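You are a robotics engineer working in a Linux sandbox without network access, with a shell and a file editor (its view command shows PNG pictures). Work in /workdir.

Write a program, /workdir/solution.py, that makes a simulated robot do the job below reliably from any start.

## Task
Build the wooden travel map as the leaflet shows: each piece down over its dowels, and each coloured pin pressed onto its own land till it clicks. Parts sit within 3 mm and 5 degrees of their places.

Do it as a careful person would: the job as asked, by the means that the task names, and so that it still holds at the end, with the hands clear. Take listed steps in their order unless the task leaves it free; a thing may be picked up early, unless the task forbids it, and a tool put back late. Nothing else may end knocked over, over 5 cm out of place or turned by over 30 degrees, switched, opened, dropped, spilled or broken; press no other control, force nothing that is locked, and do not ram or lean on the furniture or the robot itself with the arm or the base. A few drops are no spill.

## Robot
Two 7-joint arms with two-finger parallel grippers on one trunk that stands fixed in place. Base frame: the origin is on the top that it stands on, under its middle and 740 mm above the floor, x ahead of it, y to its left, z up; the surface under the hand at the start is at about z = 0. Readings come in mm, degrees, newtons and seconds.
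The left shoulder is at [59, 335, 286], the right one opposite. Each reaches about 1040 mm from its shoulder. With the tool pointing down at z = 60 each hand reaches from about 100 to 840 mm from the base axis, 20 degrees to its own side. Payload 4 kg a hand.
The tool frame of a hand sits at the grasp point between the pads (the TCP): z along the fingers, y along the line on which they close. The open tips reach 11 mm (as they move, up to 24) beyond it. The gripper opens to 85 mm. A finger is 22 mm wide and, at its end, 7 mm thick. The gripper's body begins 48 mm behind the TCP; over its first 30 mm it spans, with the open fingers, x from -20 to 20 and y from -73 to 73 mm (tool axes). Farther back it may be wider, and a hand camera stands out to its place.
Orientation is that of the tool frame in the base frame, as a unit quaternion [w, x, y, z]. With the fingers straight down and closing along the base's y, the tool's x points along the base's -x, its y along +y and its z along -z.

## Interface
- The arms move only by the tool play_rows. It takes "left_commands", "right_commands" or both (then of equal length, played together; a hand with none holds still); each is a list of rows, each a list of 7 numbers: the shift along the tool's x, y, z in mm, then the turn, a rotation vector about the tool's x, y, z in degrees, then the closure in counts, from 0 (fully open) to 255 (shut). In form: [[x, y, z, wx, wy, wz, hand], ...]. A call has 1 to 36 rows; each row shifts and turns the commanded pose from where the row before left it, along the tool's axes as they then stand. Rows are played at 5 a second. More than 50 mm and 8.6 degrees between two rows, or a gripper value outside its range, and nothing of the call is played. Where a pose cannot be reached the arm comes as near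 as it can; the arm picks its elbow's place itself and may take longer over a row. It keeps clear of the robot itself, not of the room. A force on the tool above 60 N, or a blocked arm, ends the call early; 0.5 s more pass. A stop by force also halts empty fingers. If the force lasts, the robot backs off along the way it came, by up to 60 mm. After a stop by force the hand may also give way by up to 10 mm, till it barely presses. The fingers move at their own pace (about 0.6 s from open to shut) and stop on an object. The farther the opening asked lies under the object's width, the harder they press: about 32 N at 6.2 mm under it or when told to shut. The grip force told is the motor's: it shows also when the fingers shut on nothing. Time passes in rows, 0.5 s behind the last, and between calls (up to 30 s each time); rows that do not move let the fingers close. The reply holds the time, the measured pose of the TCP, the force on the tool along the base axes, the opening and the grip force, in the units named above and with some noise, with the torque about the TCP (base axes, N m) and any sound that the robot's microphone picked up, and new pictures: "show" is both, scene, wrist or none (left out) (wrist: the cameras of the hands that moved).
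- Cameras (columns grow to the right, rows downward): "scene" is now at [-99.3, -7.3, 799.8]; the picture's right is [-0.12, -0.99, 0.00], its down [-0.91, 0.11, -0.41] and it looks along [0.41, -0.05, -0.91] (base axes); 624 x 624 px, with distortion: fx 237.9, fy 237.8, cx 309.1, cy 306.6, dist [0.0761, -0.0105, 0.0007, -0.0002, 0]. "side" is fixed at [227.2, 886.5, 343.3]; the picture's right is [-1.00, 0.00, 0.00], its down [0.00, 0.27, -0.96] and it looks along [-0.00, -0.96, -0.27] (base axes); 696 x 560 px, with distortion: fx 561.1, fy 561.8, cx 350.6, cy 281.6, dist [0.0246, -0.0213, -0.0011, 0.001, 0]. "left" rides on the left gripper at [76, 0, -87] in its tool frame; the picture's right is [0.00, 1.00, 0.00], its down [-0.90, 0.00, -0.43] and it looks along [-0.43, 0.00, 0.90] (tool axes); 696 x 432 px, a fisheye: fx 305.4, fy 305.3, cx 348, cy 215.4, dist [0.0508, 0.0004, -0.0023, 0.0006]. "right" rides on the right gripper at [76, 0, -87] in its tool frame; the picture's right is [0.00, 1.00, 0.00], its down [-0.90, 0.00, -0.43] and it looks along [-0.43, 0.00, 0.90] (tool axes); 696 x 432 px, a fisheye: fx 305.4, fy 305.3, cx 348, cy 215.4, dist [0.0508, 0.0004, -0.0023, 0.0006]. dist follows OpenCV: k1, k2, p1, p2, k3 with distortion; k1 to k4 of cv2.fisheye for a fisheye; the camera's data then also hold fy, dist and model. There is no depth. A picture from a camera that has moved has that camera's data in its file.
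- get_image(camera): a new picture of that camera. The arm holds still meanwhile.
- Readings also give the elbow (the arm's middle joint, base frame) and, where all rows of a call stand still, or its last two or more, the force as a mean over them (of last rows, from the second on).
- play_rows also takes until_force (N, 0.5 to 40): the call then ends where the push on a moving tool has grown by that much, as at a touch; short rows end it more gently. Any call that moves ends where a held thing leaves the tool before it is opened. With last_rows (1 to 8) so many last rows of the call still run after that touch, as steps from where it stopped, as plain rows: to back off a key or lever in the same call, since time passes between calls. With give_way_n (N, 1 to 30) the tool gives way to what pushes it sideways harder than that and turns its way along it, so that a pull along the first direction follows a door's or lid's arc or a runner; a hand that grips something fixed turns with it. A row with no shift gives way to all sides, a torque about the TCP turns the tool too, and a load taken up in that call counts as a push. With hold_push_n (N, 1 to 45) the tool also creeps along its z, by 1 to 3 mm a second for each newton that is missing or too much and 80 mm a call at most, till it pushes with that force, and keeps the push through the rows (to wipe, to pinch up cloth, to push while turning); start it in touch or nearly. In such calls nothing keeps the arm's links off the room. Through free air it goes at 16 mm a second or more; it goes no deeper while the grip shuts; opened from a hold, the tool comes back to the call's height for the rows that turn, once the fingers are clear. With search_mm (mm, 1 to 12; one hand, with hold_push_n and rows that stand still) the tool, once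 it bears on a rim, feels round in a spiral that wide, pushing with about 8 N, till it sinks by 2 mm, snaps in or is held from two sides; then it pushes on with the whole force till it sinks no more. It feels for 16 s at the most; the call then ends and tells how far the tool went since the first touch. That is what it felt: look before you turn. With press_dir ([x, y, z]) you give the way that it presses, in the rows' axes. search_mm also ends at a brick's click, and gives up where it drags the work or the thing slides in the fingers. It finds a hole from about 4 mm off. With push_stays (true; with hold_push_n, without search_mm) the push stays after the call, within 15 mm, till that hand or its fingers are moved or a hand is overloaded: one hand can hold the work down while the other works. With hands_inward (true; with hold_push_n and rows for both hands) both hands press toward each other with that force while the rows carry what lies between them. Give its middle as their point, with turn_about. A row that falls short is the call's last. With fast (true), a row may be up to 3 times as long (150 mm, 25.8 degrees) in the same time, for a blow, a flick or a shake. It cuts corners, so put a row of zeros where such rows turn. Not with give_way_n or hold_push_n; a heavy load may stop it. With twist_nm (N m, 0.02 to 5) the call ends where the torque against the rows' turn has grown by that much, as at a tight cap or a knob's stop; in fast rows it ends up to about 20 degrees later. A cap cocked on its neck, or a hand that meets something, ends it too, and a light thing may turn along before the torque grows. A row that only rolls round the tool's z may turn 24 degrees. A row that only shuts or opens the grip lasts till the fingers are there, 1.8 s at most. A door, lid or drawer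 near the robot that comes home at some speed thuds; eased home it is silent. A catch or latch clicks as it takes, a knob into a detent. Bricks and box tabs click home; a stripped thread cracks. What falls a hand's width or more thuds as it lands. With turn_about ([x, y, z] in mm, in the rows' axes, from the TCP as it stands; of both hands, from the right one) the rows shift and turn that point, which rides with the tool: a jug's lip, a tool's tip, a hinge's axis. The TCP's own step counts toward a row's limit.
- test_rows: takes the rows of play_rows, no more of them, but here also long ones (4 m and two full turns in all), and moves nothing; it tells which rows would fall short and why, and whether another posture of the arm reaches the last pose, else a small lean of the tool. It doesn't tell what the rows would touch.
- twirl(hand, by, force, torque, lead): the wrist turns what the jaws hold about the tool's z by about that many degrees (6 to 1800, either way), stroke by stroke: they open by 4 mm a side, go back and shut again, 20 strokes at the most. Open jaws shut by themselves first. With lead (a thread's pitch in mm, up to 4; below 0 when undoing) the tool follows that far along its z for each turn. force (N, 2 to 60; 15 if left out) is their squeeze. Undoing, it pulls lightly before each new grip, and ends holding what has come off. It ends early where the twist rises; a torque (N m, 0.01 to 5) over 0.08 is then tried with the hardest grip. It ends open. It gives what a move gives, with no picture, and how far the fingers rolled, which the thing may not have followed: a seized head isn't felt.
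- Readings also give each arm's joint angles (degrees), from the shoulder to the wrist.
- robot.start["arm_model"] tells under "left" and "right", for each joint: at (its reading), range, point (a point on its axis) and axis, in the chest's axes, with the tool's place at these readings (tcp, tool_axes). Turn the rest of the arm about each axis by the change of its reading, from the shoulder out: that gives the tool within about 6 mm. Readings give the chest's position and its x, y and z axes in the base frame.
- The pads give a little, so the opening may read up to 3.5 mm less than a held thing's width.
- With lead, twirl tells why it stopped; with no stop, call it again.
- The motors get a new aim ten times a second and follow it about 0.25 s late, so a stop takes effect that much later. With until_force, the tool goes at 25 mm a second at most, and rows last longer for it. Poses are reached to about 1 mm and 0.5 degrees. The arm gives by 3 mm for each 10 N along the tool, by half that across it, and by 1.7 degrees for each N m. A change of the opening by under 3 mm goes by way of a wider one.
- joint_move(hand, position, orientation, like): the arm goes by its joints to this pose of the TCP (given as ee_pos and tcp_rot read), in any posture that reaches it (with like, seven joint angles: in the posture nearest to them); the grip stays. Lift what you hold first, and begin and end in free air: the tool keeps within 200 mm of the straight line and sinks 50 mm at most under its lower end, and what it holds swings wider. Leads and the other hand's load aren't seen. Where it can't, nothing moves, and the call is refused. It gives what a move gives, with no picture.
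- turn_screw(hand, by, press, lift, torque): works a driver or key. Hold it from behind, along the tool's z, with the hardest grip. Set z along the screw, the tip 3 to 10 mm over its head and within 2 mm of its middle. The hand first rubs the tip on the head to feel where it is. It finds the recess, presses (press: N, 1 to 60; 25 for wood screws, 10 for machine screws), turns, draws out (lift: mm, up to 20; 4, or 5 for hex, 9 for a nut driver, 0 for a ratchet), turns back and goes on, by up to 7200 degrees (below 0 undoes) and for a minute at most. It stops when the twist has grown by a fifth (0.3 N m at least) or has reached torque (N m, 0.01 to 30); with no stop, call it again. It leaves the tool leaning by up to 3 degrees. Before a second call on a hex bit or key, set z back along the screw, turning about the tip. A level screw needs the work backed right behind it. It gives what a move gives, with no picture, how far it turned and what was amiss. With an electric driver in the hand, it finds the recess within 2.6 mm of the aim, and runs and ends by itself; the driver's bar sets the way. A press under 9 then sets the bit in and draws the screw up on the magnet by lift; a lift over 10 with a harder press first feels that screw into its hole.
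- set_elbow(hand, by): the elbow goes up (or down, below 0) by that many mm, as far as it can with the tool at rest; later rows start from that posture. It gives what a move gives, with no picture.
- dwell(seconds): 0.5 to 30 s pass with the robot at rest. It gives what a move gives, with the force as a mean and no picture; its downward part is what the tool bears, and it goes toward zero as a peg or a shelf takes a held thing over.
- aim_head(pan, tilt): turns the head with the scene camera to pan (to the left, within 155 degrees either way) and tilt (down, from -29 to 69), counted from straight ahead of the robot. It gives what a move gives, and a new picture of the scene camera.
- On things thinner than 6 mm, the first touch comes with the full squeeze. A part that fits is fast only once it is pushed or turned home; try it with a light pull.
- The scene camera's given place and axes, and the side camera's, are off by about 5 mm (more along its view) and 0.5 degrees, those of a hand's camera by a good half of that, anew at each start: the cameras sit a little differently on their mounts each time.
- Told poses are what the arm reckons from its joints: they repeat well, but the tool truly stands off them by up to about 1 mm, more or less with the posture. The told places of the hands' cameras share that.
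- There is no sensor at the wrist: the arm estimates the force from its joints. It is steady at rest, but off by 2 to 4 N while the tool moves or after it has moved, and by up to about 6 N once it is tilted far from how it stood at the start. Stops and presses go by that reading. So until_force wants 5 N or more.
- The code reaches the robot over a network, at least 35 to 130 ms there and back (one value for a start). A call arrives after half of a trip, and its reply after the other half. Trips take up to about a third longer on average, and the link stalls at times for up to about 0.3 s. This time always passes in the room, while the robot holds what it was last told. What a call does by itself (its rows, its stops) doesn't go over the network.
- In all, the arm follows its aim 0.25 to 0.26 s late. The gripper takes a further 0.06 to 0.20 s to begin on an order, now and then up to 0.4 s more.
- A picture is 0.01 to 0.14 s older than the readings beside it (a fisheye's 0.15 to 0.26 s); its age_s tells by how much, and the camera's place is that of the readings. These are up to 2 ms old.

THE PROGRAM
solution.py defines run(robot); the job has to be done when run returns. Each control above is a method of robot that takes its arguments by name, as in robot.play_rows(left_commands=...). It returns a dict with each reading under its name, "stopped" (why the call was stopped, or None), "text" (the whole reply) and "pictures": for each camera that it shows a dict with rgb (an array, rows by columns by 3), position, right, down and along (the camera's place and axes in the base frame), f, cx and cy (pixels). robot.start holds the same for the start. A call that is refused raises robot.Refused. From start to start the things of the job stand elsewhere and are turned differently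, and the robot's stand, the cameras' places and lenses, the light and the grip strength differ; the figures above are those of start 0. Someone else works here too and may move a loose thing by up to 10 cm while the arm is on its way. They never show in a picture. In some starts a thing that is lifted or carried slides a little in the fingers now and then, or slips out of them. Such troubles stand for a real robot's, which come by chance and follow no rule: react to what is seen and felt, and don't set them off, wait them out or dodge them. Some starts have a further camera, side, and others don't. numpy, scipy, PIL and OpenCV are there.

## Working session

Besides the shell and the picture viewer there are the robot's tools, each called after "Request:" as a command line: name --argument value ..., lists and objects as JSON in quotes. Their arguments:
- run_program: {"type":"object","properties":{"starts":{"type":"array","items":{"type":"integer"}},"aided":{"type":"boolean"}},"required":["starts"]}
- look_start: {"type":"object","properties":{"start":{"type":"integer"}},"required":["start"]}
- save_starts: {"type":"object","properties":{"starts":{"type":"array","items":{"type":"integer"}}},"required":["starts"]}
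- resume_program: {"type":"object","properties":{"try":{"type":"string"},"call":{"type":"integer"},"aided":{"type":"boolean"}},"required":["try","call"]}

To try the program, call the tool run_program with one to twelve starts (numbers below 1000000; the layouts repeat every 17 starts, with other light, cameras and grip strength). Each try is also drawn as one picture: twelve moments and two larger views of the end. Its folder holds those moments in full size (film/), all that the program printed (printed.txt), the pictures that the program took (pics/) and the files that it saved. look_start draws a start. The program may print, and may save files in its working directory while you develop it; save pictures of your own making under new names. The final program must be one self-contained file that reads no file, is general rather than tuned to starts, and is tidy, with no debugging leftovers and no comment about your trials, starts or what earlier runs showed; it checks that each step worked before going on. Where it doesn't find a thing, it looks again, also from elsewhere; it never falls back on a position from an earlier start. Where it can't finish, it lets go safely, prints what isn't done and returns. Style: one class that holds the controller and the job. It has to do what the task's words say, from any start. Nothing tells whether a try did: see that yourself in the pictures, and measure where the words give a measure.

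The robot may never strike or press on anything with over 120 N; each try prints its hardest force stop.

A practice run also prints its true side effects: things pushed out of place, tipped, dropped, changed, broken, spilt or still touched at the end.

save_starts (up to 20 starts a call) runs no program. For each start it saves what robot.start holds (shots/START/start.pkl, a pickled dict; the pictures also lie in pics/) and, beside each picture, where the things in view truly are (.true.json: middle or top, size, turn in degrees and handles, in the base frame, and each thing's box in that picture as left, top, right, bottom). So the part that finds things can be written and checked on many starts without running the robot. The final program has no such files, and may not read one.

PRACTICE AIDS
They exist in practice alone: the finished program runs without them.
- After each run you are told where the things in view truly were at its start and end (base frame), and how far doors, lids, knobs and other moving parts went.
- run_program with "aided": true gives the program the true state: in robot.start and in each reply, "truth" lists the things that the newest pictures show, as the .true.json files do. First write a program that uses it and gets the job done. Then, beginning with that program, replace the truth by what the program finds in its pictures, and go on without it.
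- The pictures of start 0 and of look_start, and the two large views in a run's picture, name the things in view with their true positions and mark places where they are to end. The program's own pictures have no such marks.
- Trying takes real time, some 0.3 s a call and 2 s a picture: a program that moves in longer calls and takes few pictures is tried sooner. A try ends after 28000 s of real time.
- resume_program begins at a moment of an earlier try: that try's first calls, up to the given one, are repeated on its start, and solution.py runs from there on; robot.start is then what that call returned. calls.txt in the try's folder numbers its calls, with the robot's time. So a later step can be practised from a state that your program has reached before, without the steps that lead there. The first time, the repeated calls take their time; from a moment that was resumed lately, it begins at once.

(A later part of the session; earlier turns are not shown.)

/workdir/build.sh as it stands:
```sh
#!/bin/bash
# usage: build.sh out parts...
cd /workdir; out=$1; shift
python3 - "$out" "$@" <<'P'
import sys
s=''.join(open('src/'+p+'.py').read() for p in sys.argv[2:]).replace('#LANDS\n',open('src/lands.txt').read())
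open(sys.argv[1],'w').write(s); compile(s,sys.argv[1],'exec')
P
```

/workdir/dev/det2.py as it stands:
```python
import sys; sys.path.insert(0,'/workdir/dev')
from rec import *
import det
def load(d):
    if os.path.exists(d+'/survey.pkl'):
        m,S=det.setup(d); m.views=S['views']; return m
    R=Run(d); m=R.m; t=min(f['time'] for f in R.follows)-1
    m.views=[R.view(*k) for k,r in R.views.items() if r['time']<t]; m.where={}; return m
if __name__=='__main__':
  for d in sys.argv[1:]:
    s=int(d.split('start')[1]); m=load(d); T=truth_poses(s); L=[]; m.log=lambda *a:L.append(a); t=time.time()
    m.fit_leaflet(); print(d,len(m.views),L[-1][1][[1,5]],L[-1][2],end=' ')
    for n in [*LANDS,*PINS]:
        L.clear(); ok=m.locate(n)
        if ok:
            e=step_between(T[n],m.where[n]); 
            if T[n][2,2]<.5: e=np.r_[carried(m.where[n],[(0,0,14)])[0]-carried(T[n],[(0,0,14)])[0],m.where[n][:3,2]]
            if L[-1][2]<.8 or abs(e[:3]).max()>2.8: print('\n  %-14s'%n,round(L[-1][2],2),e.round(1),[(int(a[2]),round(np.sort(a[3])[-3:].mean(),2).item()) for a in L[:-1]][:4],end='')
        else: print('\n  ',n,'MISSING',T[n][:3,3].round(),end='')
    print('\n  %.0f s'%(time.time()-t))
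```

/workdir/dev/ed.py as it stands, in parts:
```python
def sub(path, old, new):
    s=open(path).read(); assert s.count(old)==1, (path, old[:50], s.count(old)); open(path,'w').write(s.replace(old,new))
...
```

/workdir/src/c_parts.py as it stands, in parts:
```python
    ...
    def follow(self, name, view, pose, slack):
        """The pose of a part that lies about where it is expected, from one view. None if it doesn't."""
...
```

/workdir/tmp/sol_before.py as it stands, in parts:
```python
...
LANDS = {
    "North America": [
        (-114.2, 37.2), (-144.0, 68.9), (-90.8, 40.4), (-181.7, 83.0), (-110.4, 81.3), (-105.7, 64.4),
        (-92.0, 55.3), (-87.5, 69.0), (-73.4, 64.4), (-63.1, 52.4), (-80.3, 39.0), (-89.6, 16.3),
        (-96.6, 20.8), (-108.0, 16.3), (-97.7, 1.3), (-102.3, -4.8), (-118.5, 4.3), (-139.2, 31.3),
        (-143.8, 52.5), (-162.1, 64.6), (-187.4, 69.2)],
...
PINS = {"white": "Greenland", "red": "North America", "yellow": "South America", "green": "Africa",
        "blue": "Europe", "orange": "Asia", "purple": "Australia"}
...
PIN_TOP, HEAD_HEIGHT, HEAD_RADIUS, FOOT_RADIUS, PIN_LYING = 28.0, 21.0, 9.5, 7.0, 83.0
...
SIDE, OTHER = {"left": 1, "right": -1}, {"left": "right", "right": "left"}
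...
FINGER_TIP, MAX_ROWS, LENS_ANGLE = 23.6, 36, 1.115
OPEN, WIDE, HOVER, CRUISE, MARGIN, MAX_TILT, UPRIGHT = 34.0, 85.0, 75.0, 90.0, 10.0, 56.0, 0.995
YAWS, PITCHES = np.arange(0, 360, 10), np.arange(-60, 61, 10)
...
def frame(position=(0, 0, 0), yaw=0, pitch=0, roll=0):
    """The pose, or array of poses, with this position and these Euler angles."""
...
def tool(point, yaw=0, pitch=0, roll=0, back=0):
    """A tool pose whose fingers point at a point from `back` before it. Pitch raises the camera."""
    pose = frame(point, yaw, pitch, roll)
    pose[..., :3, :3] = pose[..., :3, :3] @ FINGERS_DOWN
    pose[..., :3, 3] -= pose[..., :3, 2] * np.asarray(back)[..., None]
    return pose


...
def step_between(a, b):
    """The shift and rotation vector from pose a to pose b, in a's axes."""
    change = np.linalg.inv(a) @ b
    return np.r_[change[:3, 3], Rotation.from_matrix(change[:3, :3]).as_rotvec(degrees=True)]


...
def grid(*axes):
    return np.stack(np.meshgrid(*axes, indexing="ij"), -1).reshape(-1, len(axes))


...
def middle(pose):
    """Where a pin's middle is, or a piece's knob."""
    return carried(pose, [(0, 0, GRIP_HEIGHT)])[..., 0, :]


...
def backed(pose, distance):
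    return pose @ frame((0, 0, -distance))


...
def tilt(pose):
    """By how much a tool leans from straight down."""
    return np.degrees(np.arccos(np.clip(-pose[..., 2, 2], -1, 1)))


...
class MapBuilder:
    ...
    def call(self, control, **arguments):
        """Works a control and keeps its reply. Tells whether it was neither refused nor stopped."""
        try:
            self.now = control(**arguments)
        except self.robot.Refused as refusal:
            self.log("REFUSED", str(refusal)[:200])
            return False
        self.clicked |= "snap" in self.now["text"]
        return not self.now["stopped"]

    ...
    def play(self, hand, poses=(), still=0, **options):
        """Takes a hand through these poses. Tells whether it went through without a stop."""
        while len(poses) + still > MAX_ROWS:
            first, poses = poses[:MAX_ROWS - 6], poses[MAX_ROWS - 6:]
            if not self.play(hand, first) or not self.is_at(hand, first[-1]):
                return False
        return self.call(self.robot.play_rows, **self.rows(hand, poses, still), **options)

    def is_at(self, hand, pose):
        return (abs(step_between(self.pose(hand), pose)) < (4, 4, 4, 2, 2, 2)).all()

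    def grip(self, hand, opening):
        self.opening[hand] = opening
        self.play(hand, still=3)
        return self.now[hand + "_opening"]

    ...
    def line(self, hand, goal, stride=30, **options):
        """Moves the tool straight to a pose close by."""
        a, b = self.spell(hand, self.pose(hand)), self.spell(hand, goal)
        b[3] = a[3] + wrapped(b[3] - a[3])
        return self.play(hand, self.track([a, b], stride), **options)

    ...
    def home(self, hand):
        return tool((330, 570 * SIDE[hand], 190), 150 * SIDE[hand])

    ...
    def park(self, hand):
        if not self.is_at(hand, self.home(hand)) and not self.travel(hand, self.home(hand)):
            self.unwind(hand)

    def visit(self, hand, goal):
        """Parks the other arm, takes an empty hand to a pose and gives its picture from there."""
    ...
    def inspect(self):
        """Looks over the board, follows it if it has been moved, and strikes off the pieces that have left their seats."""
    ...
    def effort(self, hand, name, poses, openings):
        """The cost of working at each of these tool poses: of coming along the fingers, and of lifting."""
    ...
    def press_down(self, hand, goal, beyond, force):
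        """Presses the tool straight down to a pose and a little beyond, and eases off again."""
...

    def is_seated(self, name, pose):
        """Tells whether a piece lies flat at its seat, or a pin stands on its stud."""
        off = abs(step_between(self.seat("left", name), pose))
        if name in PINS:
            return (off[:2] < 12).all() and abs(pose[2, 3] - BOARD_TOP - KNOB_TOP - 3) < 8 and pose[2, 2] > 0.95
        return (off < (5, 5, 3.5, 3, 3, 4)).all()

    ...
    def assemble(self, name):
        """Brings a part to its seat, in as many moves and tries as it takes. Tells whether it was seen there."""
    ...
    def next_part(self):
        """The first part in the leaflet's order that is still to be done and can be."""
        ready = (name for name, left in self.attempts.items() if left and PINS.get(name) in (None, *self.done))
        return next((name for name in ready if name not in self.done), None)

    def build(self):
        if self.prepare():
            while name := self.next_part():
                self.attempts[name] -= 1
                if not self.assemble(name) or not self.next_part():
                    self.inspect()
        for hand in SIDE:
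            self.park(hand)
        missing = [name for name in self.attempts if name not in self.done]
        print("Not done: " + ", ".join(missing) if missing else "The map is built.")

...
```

```bash
cd /workdir; cat src/t_dev.py; cat src/lands.txt; cat dev/sum.sh; cat dev/glare.py; cat dev/ed.py
```

```text
    def log(self, *a):
        print('%5.0f' % self.now['time'], file=open('log.txt', 'a'), *[np.round(np.float64(x), 2) if isinstance(x, (float, np.ndarray, np.floating)) else x for x in a])


def run(robot):
    import pickle, copy
    np.set_printoptions(precision=2, suppress=True, linewidth=200)
    m = MapBuilder(robot)
    record, view0, follow0 = [], m.view, m.follow
    def view(camera):
        v = view0(camera); v.n = len([r for r in record if r[0] == 'view' and r[1]['hand'] == camera]); v.time = m.now['time']
        record.append(('view', {k: x for k, x in vars(v).items() if k not in ('rgb', 'images')}))
        return v
    def follow(name, v, pose, slack):
        out = follow0(name, v, pose, slack)
        record.append(('follow', dict(name=name, hand=v.hand, n=v.n, pose=pose, slack=slack, out=out, held=m.held and m.held.name, done=list(m.done), time=m.now['time'])))
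        return out
    m.view, m.follow = view, follow
    try:
        m.build()
    finally:
        pickle.dump(dict(record=record, **{k: getattr(m, k) for k in ('board', 'leaflet', 'mount', 'cast', 'table_hue', 'glare', 'where', 'bare')}), open('record.pkl', 'wb'))
LANDS = {
    "North America": [
        (-114.2, 37.2), (-144.0, 68.9), (-90.8, 40.4), (-181.7, 83.0), (-110.4, 81.3), (-105.7, 64.4),
        (-92.0, 55.3), (-87.5, 69.0), (-73.4, 64.4), (-63.1, 52.4), (-80.3, 39.0), (-89.6, 16.3),
        (-96.6, 20.8), (-108.0, 16.3), (-97.7, 1.3), (-102.3, -4.8), (-118.5, 4.3), (-139.2, 31.3),
        (-143.8, 52.5), (-162.1, 64.6), (-187.4, 69.2)],
    "Greenland": [
        (-45.1, 83.6), (-63.3, 95.9), (-27.6, 94.4), (-80.2, 94.7), (-64.5, 103.5), (-29.8, 104.8),
        (-13.9, 97.4), (-20.7, 81.1), (-47.2, 62.9), (-58.7, 73.4), (-63.3, 85.6)],
    "Europe": [
        (33.2, 58.6), (11.5, 48.5), (51.7, 65.8), (24.1, 82.4), (48.4, 77.7), (62.1, 79.4), (59.8, 46.4),
        (37.0, 42.0), (31.1, 32.9), (18.4, 40.4), (5.9, 38.9), (0.0, 32.9), (-9.2, 32.9), (-8.2, 41.8),
        (-0.0, 44.8), (-2.4, 50.7), (11.5, 58.4), (8.1, 68.9)],
    "Asia": [
        (112.5, 44.9), (73.6, 29.8), (149.4, 68.8), (65.5, 79.3), (84.2, 85.2), (121.7, 92.9),
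        (154.6, 85.7), (186.2, 79.3), (184.0, 58.5), (164.3, 61.5), (161.0, 43.4), (142.6, 32.8),
        (140.3, 13.4), (126.4, 5.8), (125.3, -9.2), (115.9, -9.1), (106.8, 8.7), (92.0, -13.7),
        (81.5, 10.3), (69.0, 11.8), (55.0, -3.1), (43.5, 22.3), (41.2, 35.6), (63.1, 40.2)],
    "Africa": [
        (27.6, -10.2), (2.4, 5.8), (31.1, -52.7), (-4.8, 26.7), (13.9, 28.2), (25.4, 22.2), (37.9, 22.1),
        (50.7, -7.8), (59.7, -7.9), (47.1, -31.7), (48.3, -46.7), (37.9, -70.7), (24.0, -76.7),
        (16.0, -49.9), (17.2, -33.2), (11.5, -18.2), (-7.0, -18.1), (-17.3, -3.1), (-15.0, 13.2)],
    "South America": [
        (-60.9, -42.3), (-77.0, -24.3), (-70.1, -67.8), (-88.7, -13.8), (-77.1, -7.8), (-57.5, -18.2),
        (-37.8, -34.9), (-45.0, -58.1), (-72.4, -89.9), (-74.6, -105.3), (-83.9, -100.8), (-79.4, -52.9),
        (-91.0, -31.9)],
    "Australia": [
        (154.8, -60.2), (139.1, -66.1), (171.2, -67.6), (129.7, -57.5), (154.1, -39.4), (160.8, -48.0),
        (166.7, -37.8), (180.4, -63.2), (174.6, -82.5), (163.1, -81.1), (152.6, -75.1), (132.1, -78.1)],
    "compass rose": [
        (-144.9, -60.3), (-145.0, -45.8), (-145.0, -72.8), (-144.9, -18.2), (-135.8, -51.1),
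        (-116.9, -60.3), (-135.7, -69.3), (-144.9, -88.4), (-154.2, -69.4), (-172.8, -60.3), (-154.2, -51.2)],
}
#!/bin/bash
# short digest of the last run of each start
for s in "$@"; do d=$(ls -d /workdir/runs/*_start$s | tail -1); echo "== $d: $(tail -1 $d/printed.txt | cut -c1-100)"
grep -E "RESULT.*(False|None)|LOST|SEARCH|TOUCH|NOT ARR|TEST|PRESS|REFUSED|BOARD|DOUBT|plan.* False|locate.*False" $d/log.txt | cut -c1-${W:-150} | head -${N:-14}; done
from det2 import *
# usage: glare.py gain runs...   (gain brings the board's brightness to that of a camera that overexposes)
target=float(sys.argv[1])
for d in sys.argv[2:]:
    s=int(d.split('start')[1]); m=load(d); T=truth_poses(s); L=[]; m.log=lambda *a:L.append(a)
    cells=carried(m.board['left'],at_height(grid(np.arange(-150,151,30),np.arange(-90,91,30)),0))
    for h in SIDE:
        vs=[v for v in m.views if v.hand==h]
        b=np.median(np.concatenate([sample(v.rgb[...,1],project(v,cells[in_sight(v,cells)])) for v in vs[:6]]))
        if target:
            for v in vs: v.rgb=np.minimum(v.rgb*target/b,255).astype(np.float32)
        m.balance(h,vs[:6]); print(s,h,'board %.0f glare %.1f'%(b,m.glare[h]),end='; ')
    for n in PARTS:
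        L.clear(); ok=m.locate(n)
        if ok:
            e=step_between(T[n],m.where[n])
            if T[n][2,2]<.5: e=np.r_[carried(m.where[n],[(0,0,14)])[0]-carried(T[n],[(0,0,14)])[0],m.where[n][:3,2]]
            if ok<.7 or abs(e[:3]).max()>4: print('\n  %-14s'%n,round(ok,2),e[:3].round(1),end='')
        else: print('\n  ',n,'MISSING',T[n][:3,3].round(),end='')
    print(flush=True)
def sub(path, old, new):
    s=open(path).read(); assert s.count(old)==1, (path, old[:50], s.count(old)); open(path,'w').write(s.replace(old,new))
def between(path, a, b, new):
    s=open(path).read(); i=s.index(a); j=s.index(b,i); open(path,'w').write(s[:i]+new+s[j:])
A,B,C,D=['/workdir/src/'+n+'.py' for n in ('a_head','b_motion','c_parts','d_job')]
```

```bash
cd /workdir/dev; ls ../runs; time python3 glare.py 0 ../runs/017_start35 ../runs/017_start39 ../runs/017_start54 2>&1 | tail -40
```

```text
002_start0
003_start0
004_start0
005_start0
006_start12
007_start23
007_start26
007_start27
007_start28
008_start17
008_start20
008_start22
009_start21
009_start23
009_start27
010_start0
011_start21
011_start23
011_start27
012_start23
013_start23
014_start18
014_start19
014_start24
014_start29
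014_start30
014_start31
015_start25
015_start32
015_start33
015_start37
015_start43
015_start45
016_start45
017_start34
017_start35
017_start39
017_start40
017_start54
017_start62
35 left board 72 glare 0.0; 35 right board 69 glare 0.0; 
39 left board 157 glare 2.8; 39 right board 99 glare 0.2; 
  Europe         0.63 [ 0.6 -0.2  3. ]
  Africa         0.66 [-0.7 -0.4  2.7]
54 left board 74 glare 0.0; 54 right board 75 glare 0.0; 
real	0m44.581s
user	0m42.471s
sys	0m1.129s
```

```bash
cd /workdir; ls runs/017_start35 | head -20; for s in 34 35 39 40 54 62; do echo == $s; wc -l runs/017_start$s/calls.txt; tail -1 runs/017_start$s/calls.txt | cut -c1-150; done; ls runs/017_start35/film | head -30; cat src/t_fix.py
```

```text
calls.txt
film
film.png
log.txt
pics
printed.txt
record.pkl
solution.py
== 34
483 runs/017_start34/calls.txt
483 1014.5 s play_rows
== 35
547 runs/017_start35/calls.txt
547 1174.0 s play_rows
== 39
1021 runs/017_start39/calls.txt
1021 2327.6 s play_rows
== 40
552 runs/017_start40/calls.txt
552 1230.8 s play_rows
== 54
455 runs/017_start54/calls.txt
455 945.6 s play_rows
== 62
554 runs/017_start62/calls.txt
554 1187.6 s play_rows
00_0s.png
01_32s.png
02_71s.png
03_126s.png
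04_190s.png
05_275s.png
06_382s.png
07_537s.png
08_708s.png
09_872s.png
10_1026s.png
11_1174s.png

    def log(self, *a):
        print('%5.0f' % self.now['time'], file=open('log.txt', 'a'), *[np.round(np.float64(x), 2) if isinstance(x, (float, np.ndarray, np.floating)) else x for x in a])


def run(robot):
    import pickle, copy
    np.set_printoptions(precision=2, suppress=True, linewidth=200)
    m = MapBuilder(robot)
    record, view0, follow0 = [], m.view, m.follow
    def view(camera):
        v = view0(camera); v.n = len([r for r in record if r[0] == 'view' and r[1]['hand'] == camera]); v.time = m.now['time']
        record.append(('view', {k: x for k, x in vars(v).items() if k not in ('rgb', 'images')}))
        return v
    def follow(name, v, pose, slack):
        out = follow0(name, v, pose, slack)
        record.append(('follow', dict(name=name, hand=v.hand, n=v.n, pose=pose, slack=slack, out=out, held=m.held and m.held.name, done=list(m.done), time=m.now['time'])))
        return out
    m.view, m.follow = view, follow
    R = pickle.load(open('/workdir/runs/015_start45/record.pkl', 'rb'))
    for k in R:
        if k != 'record': setattr(m, k, R[k])
    m.done = [*LANDS, *PINS]
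    m.where = {n: m.seat('left', n) for n in m.done}
    m.prepare = lambda: m.inspect() or True
    try:
        m.build()
    finally:
        pickle.dump(dict(record=record, **{k: getattr(m, k) for k in ('board', 'leaflet', 'mount', 'cast', 'table_hue', 'where', 'bare')}), open('record.pkl', 'wb'))
```

```bash
cd /workdir; for s in 34 35 39 40 54 62; do echo == $s; grep -E "plan (white|red|yellow|green|blue|orange|purple)|lower|RESULT (white|red|yellow|green|blue|orange|purple)" runs/017_start$s/log.txt | awk '/plan (white|red|yellow|green|blue|orange|purple)/{p=$0} /lower/{l=$0} /RESULT.*True/{n=split(p,a,"["); print $3, substr(a[n],1,60), "|", substr(l,7,60)}'; done
```

```text
== 34
white 502.53  31.56  69.87 -70.31  -0.08  -0.07] | lower -0.62 False True [-1.9  1.2 13.8] [-0.6  1.2]
red 467.99 119.25  63.92  59.58  50.2   -0.12] | lower 0.36 False True [-0.5  4.7 16. ] [ 0.2 -0.2]
yellow 386.03  31.2   69.39 -60.38  39.93  -0.11] | lower -1.46 True True [-0.8  0.1  4.2] [ 0.  -0.1]
green  408.62  -41.19   70.06 -110.31   -0.11   -0.  ] | lower -2.09 False True [-2.9 -1.7 12.4] [0.4 0.5]
blue 477.2  -47.17  70.02 -80.31  -0.1   -0.06] | lower -2.48 False True [-2.9 -1.9  9. ] [-0.2  0.1]
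orange  463.12 -124.8    69.57  169.71   10.      0.22] | lower -1.84 False True [2.3 1.7 8.7] [ 0.7 -0.3]
purple 357.31 242.69  24.82  63.22  -1.29   5.17] | lower -1.71 False True [1.  2.1 1.3] [-0.6  0.2]
purple  344.98 -155.3    67.85  -40.22  -40.04   -0.14] | lower 7.52 True False [0.9 0.2 3.7] [ 0.  -0.1]
== 35
white 509.34  40.26  69.59 219.83  -0.06  -0.02] | lower -0.25 False True [-3.7  2.2 12. ] [ 0.3 -0.1]
red 463.66 108.69  70.11  99.83   0.02   0.06] | lower -0.23 True True [-1.7  0.1  0.6] [ 0.1 -0.2]
yellow 390.53  47.78  66.12 -50.23  30.    -0.06] | lower 4.39 True True [0.  2.2 0.8] [ 0.1 -0.1]
green 160.22  49.52  28.44 -45.49 -20.    -0.08] | lower 1.18 True True [2.3 2.  0.8] [-0.5  0.9]
green 403.01 -26.72  69.58 159.85  29.96   0.05] | lower -1.2 False True [-2.5  2.2 10.1] [ 0.2 -0.2]
blue 490.33 -53.64  68.28 -70.24  39.98  -0.07] | lower -1.29 False True [-1.  -0.7 12.9] [0.3 0.1]
orange  478.68 -133.75   63.42  -60.27   49.99   -0.08] | lower -1.68 False True [-1.4  0.  12.2] [0.6 0.2]
purple 190.35  65.63  21.74 148.6  -37.     0.  ] | lower 4.89 True True [-1.4  0.6 -1.2] [-0.3 -0.2]
purple  369.37 -173.64   69.71  -70.23   29.98   -0.06] | lower -1.52 True True [1.6 2.3 2.4] [ 0.4 -0.4]
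== 39
white  397.4  -170.56   25.11  -14.22    0.01   -0.04] | lower 0.01 True False [ 1.4 -0.4  1.9] [-0.3  0.3]
white 503.3  137.54  66.08  59.68 -49.95   0.04] | lower 0.46 True True [-0.8  1.6  3.3] [-0.2 -0.6]
red  452.33  207.37   69.17 -150.45    9.94    0.06] | lower -2.27 False True [-1.7 -4.9  8.1] [ 0.3 -0.7]
yellow 390.17 156.43  69.56  69.57  30.05   0.04] | lower -1.05 True True [-1.   0.7  1.2] [ 0.4 -0.1]
green 443.16  45.63  64.04 -50.55  49.95  -0.12] | lower 8.0 True False [0.1 0.2 1.7] [ 0.5 -0.6]
blue 501.27  67.93  69.68 219.55  -0.06  -0.  ] | lower -0.05 True True [-0.8  0.2  2.5] [0.6 0.1]
purple 404.7  -73.35  69.86 129.6  -10.     0.06] | lower -2.43 False True [-0.8  3.  11.9] [ 0.2 -1.1]
== 40
white 447.95 125.91  65.92 -32.11 -50.1   -0.45] | lower 0.71 False True [-1.5 -3.7 10.7] [-0.9  0.8]
red 415.77 191.06  69.01  77.55  30.17  -0.  ] | lower 4.67 True False [ 0.5 -1.3  3.8] [0.6 0.5]
yellow  434.52 -199.77   25.1   131.03    0.      0.03] | lower 2.49 True True [ 0.5 -0.1  0.6] [0.3 0.2]
yellow 328.22 103.04  68.07  47.63 -39.85  -0.11] | lower 0.11 True True [-0.7 -0.8  0.3] [-0.5 -0.2]
green  487.17 -186.01   25.1   -22.08   -0.01   -0.02] | lower -1.88 False True [ 0.2 -1.   1.6] [ 0.4 -0.4]
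green 371.    41.33  66.65 -42.14 -50.15  -0.42] | lower -0.85 False True [-0.5 -0.2 14.1] [0.7 1. ]
blue  377.33 -227.24   27.88   40.05  -17.      0.  ] | lower 1.37 True True [-1.9 -2.2 -0.3] [ 0.3 -0.5]
blue 441.08  22.16  68.21  47.54 -39.85  -0.11] | lower 0.58 True True [-2.3 -0.6  2.3] [-0.1 -1.3]
orange 456.93 -27.87  65.41  67.44  40.17  -0.04] | lower -0.43 True True [ 1.7 -1.2  3.2] [ 0.4 -0.7]
purple  350.64 -101.38   70.09  117.45   -9.87    0.11] | lower -1.47 False True [-2.1  1.8  8.8] [0.1 0.2]
== 54
white 507.72   5.14  65.36 -68.62  39.9   -0.  ] | lower -1.08 False True [ 0.4 -2.  11.4] [0.  0.4]
red  194.22 -142.24   25.1    -6.19    0.     -0.04] | lower 1.01 True True [ 1.5 -2.1  0.9] [ 0.7 -0.1]
red 459.78  73.6   68.18 -68.62  39.9   -0.  ] | lower -1.17 False True [-0.7 -1.8 10.3] [ 0.3 -0.1]
yellow 374.04  31.89  70.44 211.25  -0.01   0.09] | lower -0.58 False True [-0.3 -1.4 14.5] [ 0.9 -0.6]
green  409.92  -54.87   69.79 -148.62   -0.02    0.1 ] | lower -0.84 False True [-1.9 -1.6 12.3] [0.2 0.8]
blue  479.82  -59.48   69.84 -158.62   -0.      0.1 ] | lower -1.02 False True [-0.6 -2.7 13.7] [ 0.7 -0.2]
orange 459.9  220.66  31.25  98.62 -17.     0.  ] | lower 0.03 False True [-1.2 -1.1  7. ] [0.8 0.6]
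orange  453.76 -147.99   68.35  221.32   39.97    0.11] | lower 7.14 True False [-1.  -0.6  2.4] [ 0. -1.]
purple  363.5  -182.79   69.78   41.23   10.03   -0.09] | lower -1.45 False True [-0.8  1.1 10.5] [0.2 0.5]
== 62
white 181.25 -49.4   30.77  91.71   2.85  -9.94] | lower -2.29 False False [ 0.7 -1.4  0.2] [ 0.4 -0.4]
white 376.22  76.96  67.74 -52.89  40.06   0.26] | lower 0.97 False True [-0.1 -1.2 14.4] [0.2 0.2]
red 212.52 -90.1   32.43 200.24  -7.   -10.  ] | lower -0.41 False False [0.9 0.7 4.5] [ 0.2 -0.3]
red 413.    32.25  70.18  66.88  29.89  -0.09] | lower -1.77 False True [-0.6  2.4 13.6] [0.  0.1]
yellow  489.82   69.64   70.05 -143.06    0.2    -0.06] | lower -0.42 False True [-2.  -3.4 13.6] [1.2 0.9]
green 471.09 144.9   62.95 -52.82  50.06   0.31] | lower -1.17 False True [0.3 1.1 9.3] [0.8 0.8]
blue  392.32  167.9    72.14 -143.06    0.2    -0.06] | lower -0.81 False True [-0.9 -0.8 11.7] [0.5 0.5]
orange 413.17 244.73  70.19 176.94  -9.88  -0.08] | lower -1.32 False True [-0.6  0.8 14.3] [0.5 0.9]
purple  498.17 -113.77   31.56  142.32   -2.85    9.94] | lower 3.11 True True [-0.2  0.8  1.5] [-0.7 -0.8]
purple  503.25  284.1    67.17 -183.27   50.11   -0.28] | lower 0.23 False True [-3.  -2.3 10.4] [0.4 1.2]
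```

```bash
cd /workdir; cp solution.py tmp/solution_tdev_backup.py; cat > solution.py <<'E'
def run(robot):
    for t in robot.get_image(camera="scene")["truth"]:
        print(t)
E
```

```text
(no output)
```

Request:
resume_program --try "runs/017_start40" --call 552 --aided true

```text
start 40: the program ran to its end; ended at 1231 s after 1 calls; force stops 0; side effects: none; picture: runs/019_start40/film.png
truly, at the start (base frame, mm): map board middle [390.0, 60.0, 12.0], turned -82.0 degrees; north america piece middle [32.0, -148.0, 15.0], turned -32.0 degrees; south america piece middle [244.0, -243.0, 15.0], turned -143.0 degrees; greenland piece middle [479.0, -388.0, 15.0], turned -152.0 degrees; europe piece middle [117.0, 235.0, 15.0], turned -80.0 degrees; africa piece middle [221.0, 456.0, 15.0], turned -1.0 degrees; asia piece middle [453.0, 363.0, 15.0], turned -19.0 degrees; australia piece middle [237.0, -373.0, 15.0], turned -95.0 degrees; compass rose middle [612.0, -204.0, 11.0], turned -77.0 degrees; red map pin middle [14.0, 239.0, 14.0], turned 28.0 degrees; yellow map pin middle [144.0, 64.0, 14.0], turned 74.0 degrees; white map pin middle [145.0, -32.0, 14.0], turned 115.0 degrees; blue map pin middle [192.0, 294.0, 14.0], turned -8.0 degrees; green map pin middle [78.0, 101.0, 14.0], turned 136.0 degrees; orange map pin middle [302.0, 322.0, 14.0], turned -154.0 degrees; purple map pin middle [144.0, 9.0, 14.0], turned 111.0 degrees
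truly, at the end (base frame, mm): map board middle [390.0, 60.0, 12.0], turned -82.0 degrees; north america piece middle [411.0, 188.0, 30.0], turned -82.0 degrees; south america piece middle [326.0, 115.0, 30.0], turned -82.0 degrees; greenland piece middle [466.0, 117.0, 30.0], turned -82.0 degrees; europe piece middle [451.0, 42.0, 30.0], turned -82.0 degrees; africa piece middle [368.0, 36.0, 30.0], turned -82.0 degrees; asia piece middle [445.0, -47.0, 30.0], turned -82.0 degrees; australia piece middle [351.0, -102.0, 30.0], turned -83.0 degrees; compass rose middle [318.0, 197.0, 26.0], turned -83.0 degrees; red map pin middle [410.0, 176.0, 51.0], turned -36.0 degrees; yellow map pin middle [340.0, 114.0, 50.0], turned 167.0 degrees; white map pin middle [467.0, 114.0, 50.0], turned -90.0 degrees; blue map pin middle [453.0, 35.0, 50.0], turned -62.0 degrees; green map pin middle [382.0, 32.0, 50.0], turned 31.0 degrees; orange map pin middle [450.0, -46.0, 50.0], turned 87.0 degrees; purple map pin middle [351.0, -102.0, 50.0], turned 114.0 degrees
{'name': 'map board', 'centre': [390.0, 60.0, 12.0], 'size': [400.0, 240.0, 23.0], 'yaw': -82.0, 'tilt': 0, 'foot_top_z': [0.0, 23.0]}
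{'name': 'north america piece', 'centre': [411.0, 188.0, 30.0], 'size': [124.0, 87.0, 29.0], 'yaw': -82.0, 'tilt': 0, 'foot_top_z': [15.0, 44.0]}
{'name': 'south america piece', 'centre': [326.0, 115.0, 30.0], 'size': [53.0, 98.0, 29.0], 'yaw': -82.0, 'tilt': 0, 'foot_top_z': [15.0, 44.0]}
{'name': 'greenland piece', 'centre': [466.0, 117.0, 30.0], 'size': [67.0, 42.0, 29.0], 'yaw': -82.0, 'tilt': 0, 'foot_top_z': [15.0, 44.0]}
{'name': 'europe piece', 'centre': [451.0, 42.0, 30.0], 'size': [71.0, 50.0, 29.0], 'yaw': -82.0, 'tilt': 0, 'foot_top_z': [15.0, 44.0]}
{'name': 'africa piece', 'centre': [368.0, 36.0, 30.0], 'size': [77.0, 105.0, 29.0], 'yaw': -82.0, 'tilt': 0, 'foot_top_z': [15.0, 44.0]}
{'name': 'asia piece', 'centre': [445.0, -47.0, 30.0], 'size': [145.0, 107.0, 29.0], 'yaw': -82.0, 'tilt': 0, 'foot_top_z': [15.0, 44.0]}
{'name': 'australia piece', 'centre': [351.0, -102.0, 30.0], 'size': [51.0, 45.0, 29.0], 'yaw': -83.0, 'tilt': 0, 'foot_top_z': [15.0, 44.0]}
{'name': 'compass rose', 'centre': [318.0, 197.0, 26.0], 'size': [56.0, 70.0, 21.0], 'yaw': -83.0, 'tilt': 0, 'foot_top_z': [15.0, 36.0]}
{'name': 'red map pin', 'centre': [410.0, 176.0, 51.0], 'size': [19.0, 19.0, 28.0], 'yaw': -36.0, 'tilt': 4, 'foot_top_z': [36.0, 66.0]}
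{'name': 'yellow map pin', 'centre': [340.0, 114.0, 50.0], 'size': [19.0, 19.0, 28.0], 'yaw': 167.0, 'tilt': 2, 'foot_top_z': [36.0, 65.0]}
{'name': 'white map pin', 'centre': [467.0, 114.0, 50.0], 'size': [19.0, 19.0, 28.0], 'yaw': -90.0, 'tilt': 2, 'foot_top_z': [36.0, 64.0]}
{'name': 'blue map pin', 'centre': [453.0, 35.0, 50.0], 'size': [19.0, 19.0, 28.0], 'yaw': -62.0, 'tilt': 2, 'foot_top_z': [36.0, 65.0]}
{'name': 'green map pin', 'centre': [382.0, 32.0, 50.0], 'size': [19.0, 19.0, 28.0], 'yaw': 31.0, 'tilt': 3, 'foot_top_z': [36.0, 65.0]}
{'name': 'orange map pin', 'centre': [450.0, -46.0, 50.0], 'size': [19.0, 19.0, 28.0], 'yaw': 87.0, 'tilt': 3, 'foot_top_z': [36.0, 65.0]}
{'name': 'purple map pin', 'centre': [351.0, -102.0, 50.0], 'size': [19.0, 19.0, 28.0], 'yaw': 114.0, 'tilt': 2, 'foot_top_z': [36.0, 64.0]}
```

```bash
cd /workdir; grep -n -A12 "plan red" runs/017_start40/log.txt | tail -32 | cut -c1-200; cat src/t_push.py; head -c 600 shots/0/*scene*.true.json 2>/dev/null; ls shots/0 shots/0/pics
```

```text
206:  474 plan red right 0.89 True 33.99 [  6.62 238.47  32.72   9.93 -10.     0.  ] [405.69 175.4   68.13   7.59  -9.89  -0.29]
207-  482 follow red 0.97 [-0.48 -0.73 -0.23 -0.   -0.    0.  ] 0.97
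208-  485 align [-0.67  0.14  0.33 -0.13 -0.22  0.34]
209-  486 grip red 18.9 [-0.73  0.03  0.45 -0.29  0.22  0.24]
210-  492 DROP red [158.44 211.45 104.72]
211-  494 LOST red None [158.7 211.4 104.4]
212-  494 RESULT red False 494.5
213-  510   try red 0 [0.69 0.42 0.65] [239.33 291.22 -10.64] 1.0
214-  510   try red 1 [0.92 0.92 0.87] [226.53 278.81   7.61] 0.12
215-  510   try red 1 [0.84 0.7  0.65] [245.45 297.72   7.4 ] 0.12
216-  510 locate red 0.88 [226.53 278.81   7.61]
217:  510 plan red left 5.18 True 33.99 [248.97 300.98  25.21 224.66 -53.03   0.  ] [415.77 191.06  69.01  77.55  30.17  -0.  ]
218-  521 follow red 0.96 [-0.89  1.53 -0.43  0.89  1.58 -0.  ] 0.94
219-  524 align [ 0.25 -0.65  0.4   0.07  0.19  0.08]
220-  526 grip red 18.9 [ 0.37 -0.58  0.4   0.07  0.19  0.08]
221-  537 follow red 0.94 [ 0.15 -0.49 -0.64  0.69 -0.21 -0.  ] 0.99
222-  537 follow North America 0.95 [-0.4  -2.24  0.67  0.06 -0.06  0.4 ] 0.72
223-  537 seat red [0.   0.   0.67] [  0.39  -1.5  -34.09  -0.55  -0.26  -0.  ]
224-  538 align [-0.26  0.37 -0.41 -0.1  -0.31 -0.02]
225-  540 lower 4.67 True False [ 0.5 -1.3  3.8] [0.6 0.5]
226-  546 SEARCH [-1.24 -0.6  -4.33] True
227-  549 follow red 1.0 [ 1.67 -0.92 -0.27 -0.13 -0.19 -0.  ] 0.99
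228-  549 RESULT red True 548.8
229-  549 plan yellow right 0.02 True 33.99 [ 143.56   63.09   34.02 -146.87    0.      0.  ] [ 338.44  113.14   69.56 -142.46   -0.24    0.19]

    def log(self, *a): pass

def run(robot):
    m = MapBuilder(robot)
    for hand in SIDE: m.unwind(hand)
    m.find_furniture(0)
    m.opening['left'] = 0
    p = carried(m.board['left'], [(0, 0, 0)])[0]; d = m.board['left'][:3, 0] * np.sign(m.board['left'][1, 0])
    a = p + d * 235; a[2] = 4
    m.travel('left', tool(a + (0, 0, 70), 90, back=24)); m.line('left', tool(a, 90, back=24), 10, until_force=10)
    m.line('left', tool(a - d * 45, 90, back=24), 2, until_force=25)
    print(m.now['stopped'], m.now['left_wrist_force'], m.now['left_ee_pos'], a)
    m.line('left', tool(a + (0, 0, 70), 90, back=24))
shots/0:
pics
start.pkl

shots/0/pics:
000_left.json
000_left.png
000_left.true.json
000_right.json
000_right.png
000_right.true.json
000_scene.json
000_scene.png
000_scene.true.json
000_side.json
000_side.png
000_side.true.json
```

```bash
cd /workdir; cat > src/t_tilt.py <<'E'

    def log(self, *a): pass

def run(robot):
    import pickle
    np.set_printoptions(precision=2, suppress=True, linewidth=200)
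    m = MapBuilder(robot)
    R = pickle.load(open('/workdir/runs/017_start40/record.pkl', 'rb'))
    for k in R:
        if k != 'record': setattr(m, k, R[k])
    m.done = [*LANDS, *PINS]
    m.where = {n: m.seat('left', n) for n in m.done}
    def say(tag, name):
        m.call(robot.get_image, camera=h)
        T = {t['name']: t for t in m.now['truth']}
        print(tag, [(t['centre'], t['tilt'], t['foot_top_z'], t['yaw']) for k, t in T.items() if k.startswith(name + ' map') or k.startswith(PINS[name].lower())], m.now[h + '_wrist_force'])
    h = 'left'
    name = 'red'
    seat = m.seat(h, name)
    m.opening[h] = 34
    top = tool(seat[:3, 3] + (0, 0, HEAD_HEIGHT), 100, back=13)
    v = m.visit(h, backed(top, 75)); say('before', name)
    p = m.follow(name, v, seat, (2, 2, .7, 5, 5, .05)); print(step_between(seat, p))
    top = tool(middle(p) + (0, 0, 4.5), 100, back=13)
    m.line(h, top, 10); m.grip(h, 0); say('gripped', name)
    m.grip(h, 34); say('opened', name)
    for d in [(1.5, 0), (-1.5, 0), (0, 1.5), (0, -1.5)]:
        m.line(h, top, 10); m.grip(h, 0)
        m.play(h, [frame((*d, 0)) @ top], still=2); say('shift %s' % (d,), name)
        m.grip(h, 34); say('  opened', name)
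    m.line(h, backed(top, 75))
    for name in ('red', 'green'):
        seat = m.seat(h, name)
        m.opening[h] = 0
        top = tool(seat[:3, 3] + (0, 0, PIN_TOP), 100, back=FINGER_TIP)
        m.visit(h, backed(top, 60)); say('before push', name)
        m.line(h, backed(top, 4)); m.press_down(h, top, 7, 15); say('pushed', name)
        m.line(h, backed(top, 60)); say('after', name)
E
./build.sh solution.py a_head b_motion c_parts d_job t_tilt
```

```text
(no output)
```

Request:
resume_program --try "runs/017_start40" --call 552 --aided true

```text
start 40: the program crashed; ended at 1235 s after 3 calls; force stops 0; side effects: none; picture: runs/020_start40/film.png
truly, at the start (base frame, mm): map board middle [390.0, 60.0, 12.0], turned -82.0 degrees; north america piece middle [32.0, -148.0, 15.0], turned -32.0 degrees; south america piece middle [244.0, -243.0, 15.0], turned -143.0 degrees; greenland piece middle [479.0, -388.0, 15.0], turned -152.0 degrees; europe piece middle [117.0, 235.0, 15.0], turned -80.0 degrees; africa piece middle [221.0, 456.0, 15.0], turned -1.0 degrees; asia piece middle [453.0, 363.0, 15.0], turned -19.0 degrees; australia piece middle [237.0, -373.0, 15.0], turned -95.0 degrees; compass rose middle [612.0, -204.0, 11.0], turned -77.0 degrees; red map pin middle [14.0, 239.0, 14.0], turned 28.0 degrees; yellow map pin middle [144.0, 64.0, 14.0], turned 74.0 degrees; white map pin middle [145.0, -32.0, 14.0], turned 115.0 degrees; blue map pin middle [192.0, 294.0, 14.0], turned -8.0 degrees; green map pin middle [78.0, 101.0, 14.0], turned 136.0 degrees; orange map pin middle [302.0, 322.0, 14.0], turned -154.0 degrees; purple map pin middle [144.0, 9.0, 14.0], turned 111.0 degrees
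truly, at the end (base frame, mm): map board middle [390.0, 60.0, 12.0], turned -82.0 degrees; north america piece middle [411.0, 188.0, 30.0], turned -82.0 degrees; south america piece middle [326.0, 115.0, 30.0], turned -82.0 degrees; greenland piece middle [466.0, 117.0, 30.0], turned -82.0 degrees; europe piece middle [451.0, 42.0, 30.0], turned -82.0 degrees; africa piece middle [368.0, 36.0, 30.0], turned -82.0 degrees; asia piece middle [445.0, -47.0, 30.0], turned -82.0 degrees; australia piece middle [351.0, -102.0, 30.0], turned -83.0 degrees; compass rose middle [318.0, 197.0, 26.0], turned -83.0 degrees; red map pin middle [410.0, 176.0, 51.0], turned -36.0 degrees; yellow map pin middle [340.0, 114.0, 50.0], turned 167.0 degrees; white map pin middle [467.0, 114.0, 50.0], turned -90.0 degrees; blue map pin middle [453.0, 35.0, 50.0], turned -62.0 degrees; green map pin middle [382.0, 32.0, 50.0], turned 31.0 degrees; orange map pin middle [450.0, -46.0, 50.0], turned 87.0 degrees; purple map pin middle [351.0, -102.0, 50.0], turned 114.0 degrees
Traceback (most recent call last):
  File "solution.py", line 1391, in run
    v = m.visit(h, backed(top, 75)); say('before', name)
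                                     ~~~^^^^^^^^^^^^^^^^
  File "solution.py", line 1385, in say
    print(tag, [(t['centre'], t['tilt'], t['foot_top_z'], t['yaw']) for k, t in T.items() if k.startswith(name + ' map') or k.startswith(PINS[name].lower())], m.now[h + '_wrist_force'])
                                                                                                                                                               ~~~~~^^^^^^^^^^^^^^^^^^^^
KeyError: 'left_wrist_force'
```

```bash
cd /workdir; sed -i "s/, m.now\[h + '_wrist_force'\])/)/" src/t_tilt.py; sed -i "s/^    h = 'left'/    h = 'left'; print(list(robot.get_image(camera=h)))/" src/t_tilt.py; ./build.sh solution.py a_head b_motion c_parts d_job t_tilt
```

```text
(no output)
```

Request:
resume_program --try "runs/017_start40" --call 552 --aided true

```text
start 40: the program crashed; ended at 1235 s after 4 calls; force stops 0; side effects: none; picture: runs/021_start40/film.png
truly, at the start (base frame, mm): map board middle [390.0, 60.0, 12.0], turned -82.0 degrees; north america piece middle [32.0, -148.0, 15.0], turned -32.0 degrees; south america piece middle [244.0, -243.0, 15.0], turned -143.0 degrees; greenland piece middle [479.0, -388.0, 15.0], turned -152.0 degrees; europe piece middle [117.0, 235.0, 15.0], turned -80.0 degrees; africa piece middle [221.0, 456.0, 15.0], turned -1.0 degrees; asia piece middle [453.0, 363.0, 15.0], turned -19.0 degrees; australia piece middle [237.0, -373.0, 15.0], turned -95.0 degrees; compass rose middle [612.0, -204.0, 11.0], turned -77.0 degrees; red map pin middle [14.0, 239.0, 14.0], turned 28.0 degrees; yellow map pin middle [144.0, 64.0, 14.0], turned 74.0 degrees; white map pin middle [145.0, -32.0, 14.0], turned 115.0 degrees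; blue map pin middle [192.0, 294.0, 14.0], turned -8.0 degrees; green map pin middle [78.0, 101.0, 14.0], turned 136.0 degrees; orange map pin middle [302.0, 322.0, 14.0], turned -154.0 degrees; purple map pin middle [144.0, 9.0, 14.0], turned 111.0 degrees
truly, at the end (base frame, mm): map board middle [390.0, 60.0, 12.0], turned -82.0 degrees; north america piece middle [411.0, 188.0, 30.0], turned -82.0 degrees; south america piece middle [326.0, 115.0, 30.0], turned -82.0 degrees; greenland piece middle [466.0, 117.0, 30.0], turned -82.0 degrees; europe piece middle [451.0, 42.0, 30.0], turned -82.0 degrees; africa piece middle [368.0, 36.0, 30.0], turned -82.0 degrees; asia piece middle [445.0, -47.0, 30.0], turned -82.0 degrees; australia piece middle [351.0, -102.0, 30.0], turned -83.0 degrees; compass rose middle [318.0, 197.0, 26.0], turned -83.0 degrees; red map pin middle [410.0, 176.0, 51.0], turned -36.0 degrees; yellow map pin middle [340.0, 114.0, 50.0], turned 167.0 degrees; white map pin middle [467.0, 114.0, 50.0], turned -90.0 degrees; blue map pin middle [453.0, 35.0, 50.0], turned -62.0 degrees; green map pin middle [382.0, 32.0, 50.0], turned 31.0 degrees; orange map pin middle [450.0, -46.0, 50.0], turned 87.0 degrees; purple map pin middle [351.0, -102.0, 50.0], turned 114.0 degrees
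['stopped', 'text', 'taken', 'truth', 'pictures']
before [([411.0, 188.0, 30.0], 0, [15.0, 44.0], -82.0), ([410.0, 176.0, 51.0], 4, [36.0, 66.0], -36.0)]
[-2.83 -0.09 -0.16  4.95  9.25 -0.01]
Traceback (most recent call last):
  File "solution.py", line 1394, in run
    m.line(h, top, 10); m.grip(h, 0); say('gripped', name)
    ~~~~~~^^^^^^^^^^^^
  File "solution.py", line 510, in line
    a, b = self.spell(hand, self.pose(hand)), self.spell(hand, goal)
                            ~~~~~~~~~^^^^^^
  File "solution.py", line 461, in pose
    w, *xyz = self.now[hand + "_tcp_rot"]
              ~~~~~~~~^^^^^^^^^^^^^^^^^^^
KeyError: 'left_tcp_rot'
```

```bash
cd /workdir/dev; python3 - <<'E'
from ed import *
sub(B,"self.now = control(**arguments)","self.now = {**self.now, **control(**arguments)}")
E
cd ..; sed -i "s/; print(list(robot.get_image(camera=h)))//" src/t_tilt.py; ./build.sh solution.py a_head b_motion c_parts d_job t_tilt
```

```text
(no output)
```

Request:
resume_program --try "runs/017_start40" --call 552 --aided true

```text
start 40: the program ran to its end; ended at 1275 s after 49 calls; force stops 0; side effects: none; picture: runs/022_start40/film.png
truly, at the start (base frame, mm): map board middle [390.0, 60.0, 12.0], turned -82.0 degrees; north america piece middle [32.0, -148.0, 15.0], turned -32.0 degrees; south america piece middle [244.0, -243.0, 15.0], turned -143.0 degrees; greenland piece middle [479.0, -388.0, 15.0], turned -152.0 degrees; europe piece middle [117.0, 235.0, 15.0], turned -80.0 degrees; africa piece middle [221.0, 456.0, 15.0], turned -1.0 degrees; asia piece middle [453.0, 363.0, 15.0], turned -19.0 degrees; australia piece middle [237.0, -373.0, 15.0], turned -95.0 degrees; compass rose middle [612.0, -204.0, 11.0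], turned -77.0 degrees; red map pin middle [14.0, 239.0, 14.0], turned 28.0 degrees; yellow map pin middle [144.0, 64.0, 14.0], turned 74.0 degrees; white map pin middle [145.0, -32.0, 14.0], turned 115.0 degrees; blue map pin middle [192.0, 294.0, 14.0], turned -8.0 degrees; green map pin middle [78.0, 101.0, 14.0], turned 136.0 degrees; orange map pin middle [302.0, 322.0, 14.0], turned -154.0 degrees; purple map pin middle [144.0, 9.0, 14.0], turned 111.0 degrees
truly, at the end (base frame, mm): map board middle [390.0, 60.0, 12.0], turned -82.0 degrees; north america piece middle [411.0, 188.0, 30.0], turned -82.0 degrees; south america piece middle [326.0, 115.0, 30.0], turned -82.0 degrees; greenland piece middle [466.0, 117.0, 30.0], turned -82.0 degrees; europe piece middle [451.0, 42.0, 30.0], turned -82.0 degrees; africa piece middle [368.0, 36.0, 30.0], turned -82.0 degrees; asia piece middle [445.0, -47.0, 30.0], turned -82.0 degrees; australia piece middle [351.0, -102.0, 30.0], turned -83.0 degrees; compass rose middle [318.0, 196.0, 26.0], turned -83.0 degrees; red map pin middle [411.0, 177.0, 50.0], turned -36.0 degrees; yellow map pin middle [340.0, 114.0, 50.0], turned 167.0 degrees; white map pin middle [467.0, 114.0, 50.0], turned -90.0 degrees; blue map pin middle [453.0, 35.0, 50.0], turned -62.0 degrees; green map pin middle [382.0, 32.0, 50.0], turned 31.0 degrees; orange map pin middle [450.0, -46.0, 50.0], turned 87.0 degrees; purple map pin middle [351.0, -102.0, 50.0], turned 114.0 degrees
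before [([411.0, 188.0, 30.0], 0, [15.0, 44.0], -82.0), ([410.0, 176.0, 51.0], 4, [36.0, 66.0], -36.0)]
[-1.52  0.18 -0.22  6.43  5.11 -0.  ]
gripped [([411.0, 188.0, 30.0], 0, [15.0, 44.0], -82.0), ([410.0, 176.0, 51.0], 5, [35.0, 66.0], -36.0)]
opened [([411.0, 188.0, 30.0], 0, [15.0, 44.0], -82.0), ([410.0, 176.0, 51.0], 5, [35.0, 66.0], -36.0)]
shift (1.5, 0) [([413.0, 188.0, 30.0], 0, [15.0, 44.0], -82.0), ([412.0, 177.0, 51.0], 5, [35.0, 66.0], -37.0)]
  opened [([413.0, 188.0, 30.0], 0, [15.0, 44.0], -82.0), ([412.0, 177.0, 51.0], 5, [35.0, 66.0], -37.0)]
shift (-1.5, 0) [([411.0, 188.0, 31.0], 1, [15.0, 46.0], -82.0), ([410.0, 177.0, 52.0], 5, [36.0, 67.0], -37.0)]
  opened [([411.0, 188.0, 30.0], 0, [15.0, 44.0], -82.0), ([410.0, 177.0, 51.0], 3, [36.0, 65.0], -37.0)]
shift (0, 1.5) [([411.0, 189.0, 30.0], 0, [15.0, 44.0], -82.0), ([411.0, 177.0, 50.0], 3, [36.0, 65.0], -36.0)]
  opened [([411.0, 190.0, 30.0], 0, [15.0, 44.0], -82.0), ([411.0, 178.0, 50.0], 3, [36.0, 65.0], -36.0)]
shift (0, -1.5) [([411.0, 188.0, 30.0], 0, [15.0, 45.0], -82.0), ([410.0, 176.0, 51.0], 5, [36.0, 66.0], -36.0)]
  opened [([411.0, 188.0, 30.0], 0, [15.0, 44.0], -82.0), ([410.0, 176.0, 50.0], 4, [36.0, 65.0], -37.0)]
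before push [([411.0, 188.0, 30.0], 0, [15.0, 44.0], -82.0), ([410.0, 176.0, 50.0], 4, [36.0, 65.0], -37.0)]
pushed [([411.0, 188.0, 30.0], 0, [15.0, 44.0], -82.0), ([411.0, 177.0, 50.0], 1, [36.0, 64.0], -36.0)]
after [([411.0, 188.0, 30.0], 0, [15.0, 44.0], -82.0), ([411.0, 177.0, 50.0], 1, [36.0, 64.0], -36.0)]
before push [([368.0, 36.0, 30.0], 0, [15.0, 44.0], -82.0), ([382.0, 32.0, 50.0], 3, [36.0, 65.0], 31.0)]
pushed [([368.0, 36.0, 30.0], 0, [15.0, 44.0], -82.0), ([382.0, 32.0, 50.0], 0, [36.0, 64.0], 31.0)]
after [([368.0, 36.0, 30.0], 0, [15.0, 44.0], -82.0), ([382.0, 32.0, 50.0], 0, [36.0, 64.0], 31.0)]
```

```bash
cd /workdir; cp -r src src_v5; cd dev; python3 - <<'E'
from ed import *
sub(D,'''    def is_seated(self, name, pose):''','''    def press_upright(self, name):
        """Presses on a pin's head with the shut fingers, since it may lean on its stud even after the click."""
        touches = tool((0, 0, PIN_TOP), *grid(YAWS, (0, -10, 10)).T, back=FINGER_TIP)
        choices = []
        for hand in SIDE:
            poses = self.seat(hand, name) @ touches
            swing = np.array([np.linalg.norm(step_between(self.pose(hand), pose)[3:]) for pose in poses])
            cost = self.effort(hand, name, poses, 0) + tilt(poses) / 5 + swing / 200
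            choices.append((cost.min() + self.glare[hand] + self.is_at(hand, self.home(hand)), hand, cost.argmin()))
        cost, hand, best = min(choices)
        seat, self.opening[hand] = self.seat(hand, name), 0
        view = self.visit(hand, backed(seat @ touches[best], HOVER)) if cost < 100 else None
        pose = view and self.follow(name, view, seat, (2, 2, 0.7, 0.05, 0.05, 0.05))
        self.log("UPRIGHT", name, hand, cost, tilt(touches[best]), pose is not None and step_between(seat, pose))
        if pose is not None:
            goal = pose @ touches[best]
            if self.line(hand, backed(goal, 6), 12, until_force=9):
                self.press_down(hand, goal, 7, 15)
            self.line(hand, backed(goal, HOVER), 20)

    def is_seated(self, name, pose):''')
sub(D,'''                if not self.assemble(name) or not self.next_part():
                    self.inspect()
''','''                if not self.assemble(name):
                    self.inspect()
                if not self.next_part():
                    for pin in filter(self.done.__contains__, PINS):
                        self.press_upright(pin)
                    self.inspect()
''')
sub(D,"for pin in filter(self.done.__contains__, PINS):","for pin in [pin for pin in PINS if pin in self.done]:")
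E
cd ..; cat > src/t_tilt.py <<'E'

    def log(self, *a):
        if a[0] in ('UPRIGHT', 'lower'): print('%5.0f' % self.now['time'], *[np.round(np.float64(x), 2) if isinstance(x, (float, np.ndarray, np.floating)) else x for x in a])

def run(robot):
    import pickle
    np.set_printoptions(precision=2, suppress=True, linewidth=200)
    m = MapBuilder(robot)
    R = pickle.load(open('/workdir/runs/017_start40/record.pkl', 'rb'))
    for k in R:
        if k != 'record': setattr(m, k, R[k])
    m.done = [*LANDS, *PINS]
    m.where = {n: m.seat('left', n) for n in m.done}
    def say(tag):
        T = {t['name']: t for t in robot.get_image(camera='scene')['truth']}
        print(tag, [T.get(n + ' map pin', {}).get('tilt') for n in PINS], T['map board']['centre'])
    say('start')
    rng = np.random.default_rng(1)
    for rep in range(2):
        for name in PINS: m.press_upright(name)
        for h in SIDE: m.park(h)
        say('pressed')
        if rep: break
        # lean every pin as far as it goes
        for name in PINS:
            h = 'left' if m.seat('left', name)[1, 3] > 30 else 'right'
            seat = m.seat(h, name); m.opening[h] = 34
            yaw = 100 * SIDE[h]
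            top = tool(seat[:3, 3] + (0, 0, HEAD_HEIGHT + 4), yaw, back=13)
            v = m.visit(h, backed(top, 75))
            p = m.follow(name, v, seat, (2, 2, .7, .05, .05, .05))
            top = tool(middle(p) + (0, 0, 4.5), yaw, back=13)
            m.line(h, top, 10); m.grip(h, 0)
            m.play(h, [frame(frame(yaw=rng.uniform(0, 360))[:3, 0] * 2.3) @ top], still=2); m.grip(h, 34); m.line(h, backed(top, 75))
        for h in SIDE: m.park(h)
        say('leant')
E
./build.sh solution.py a_head b_motion c_parts d_job t_tilt
```

```text
(no output)
```

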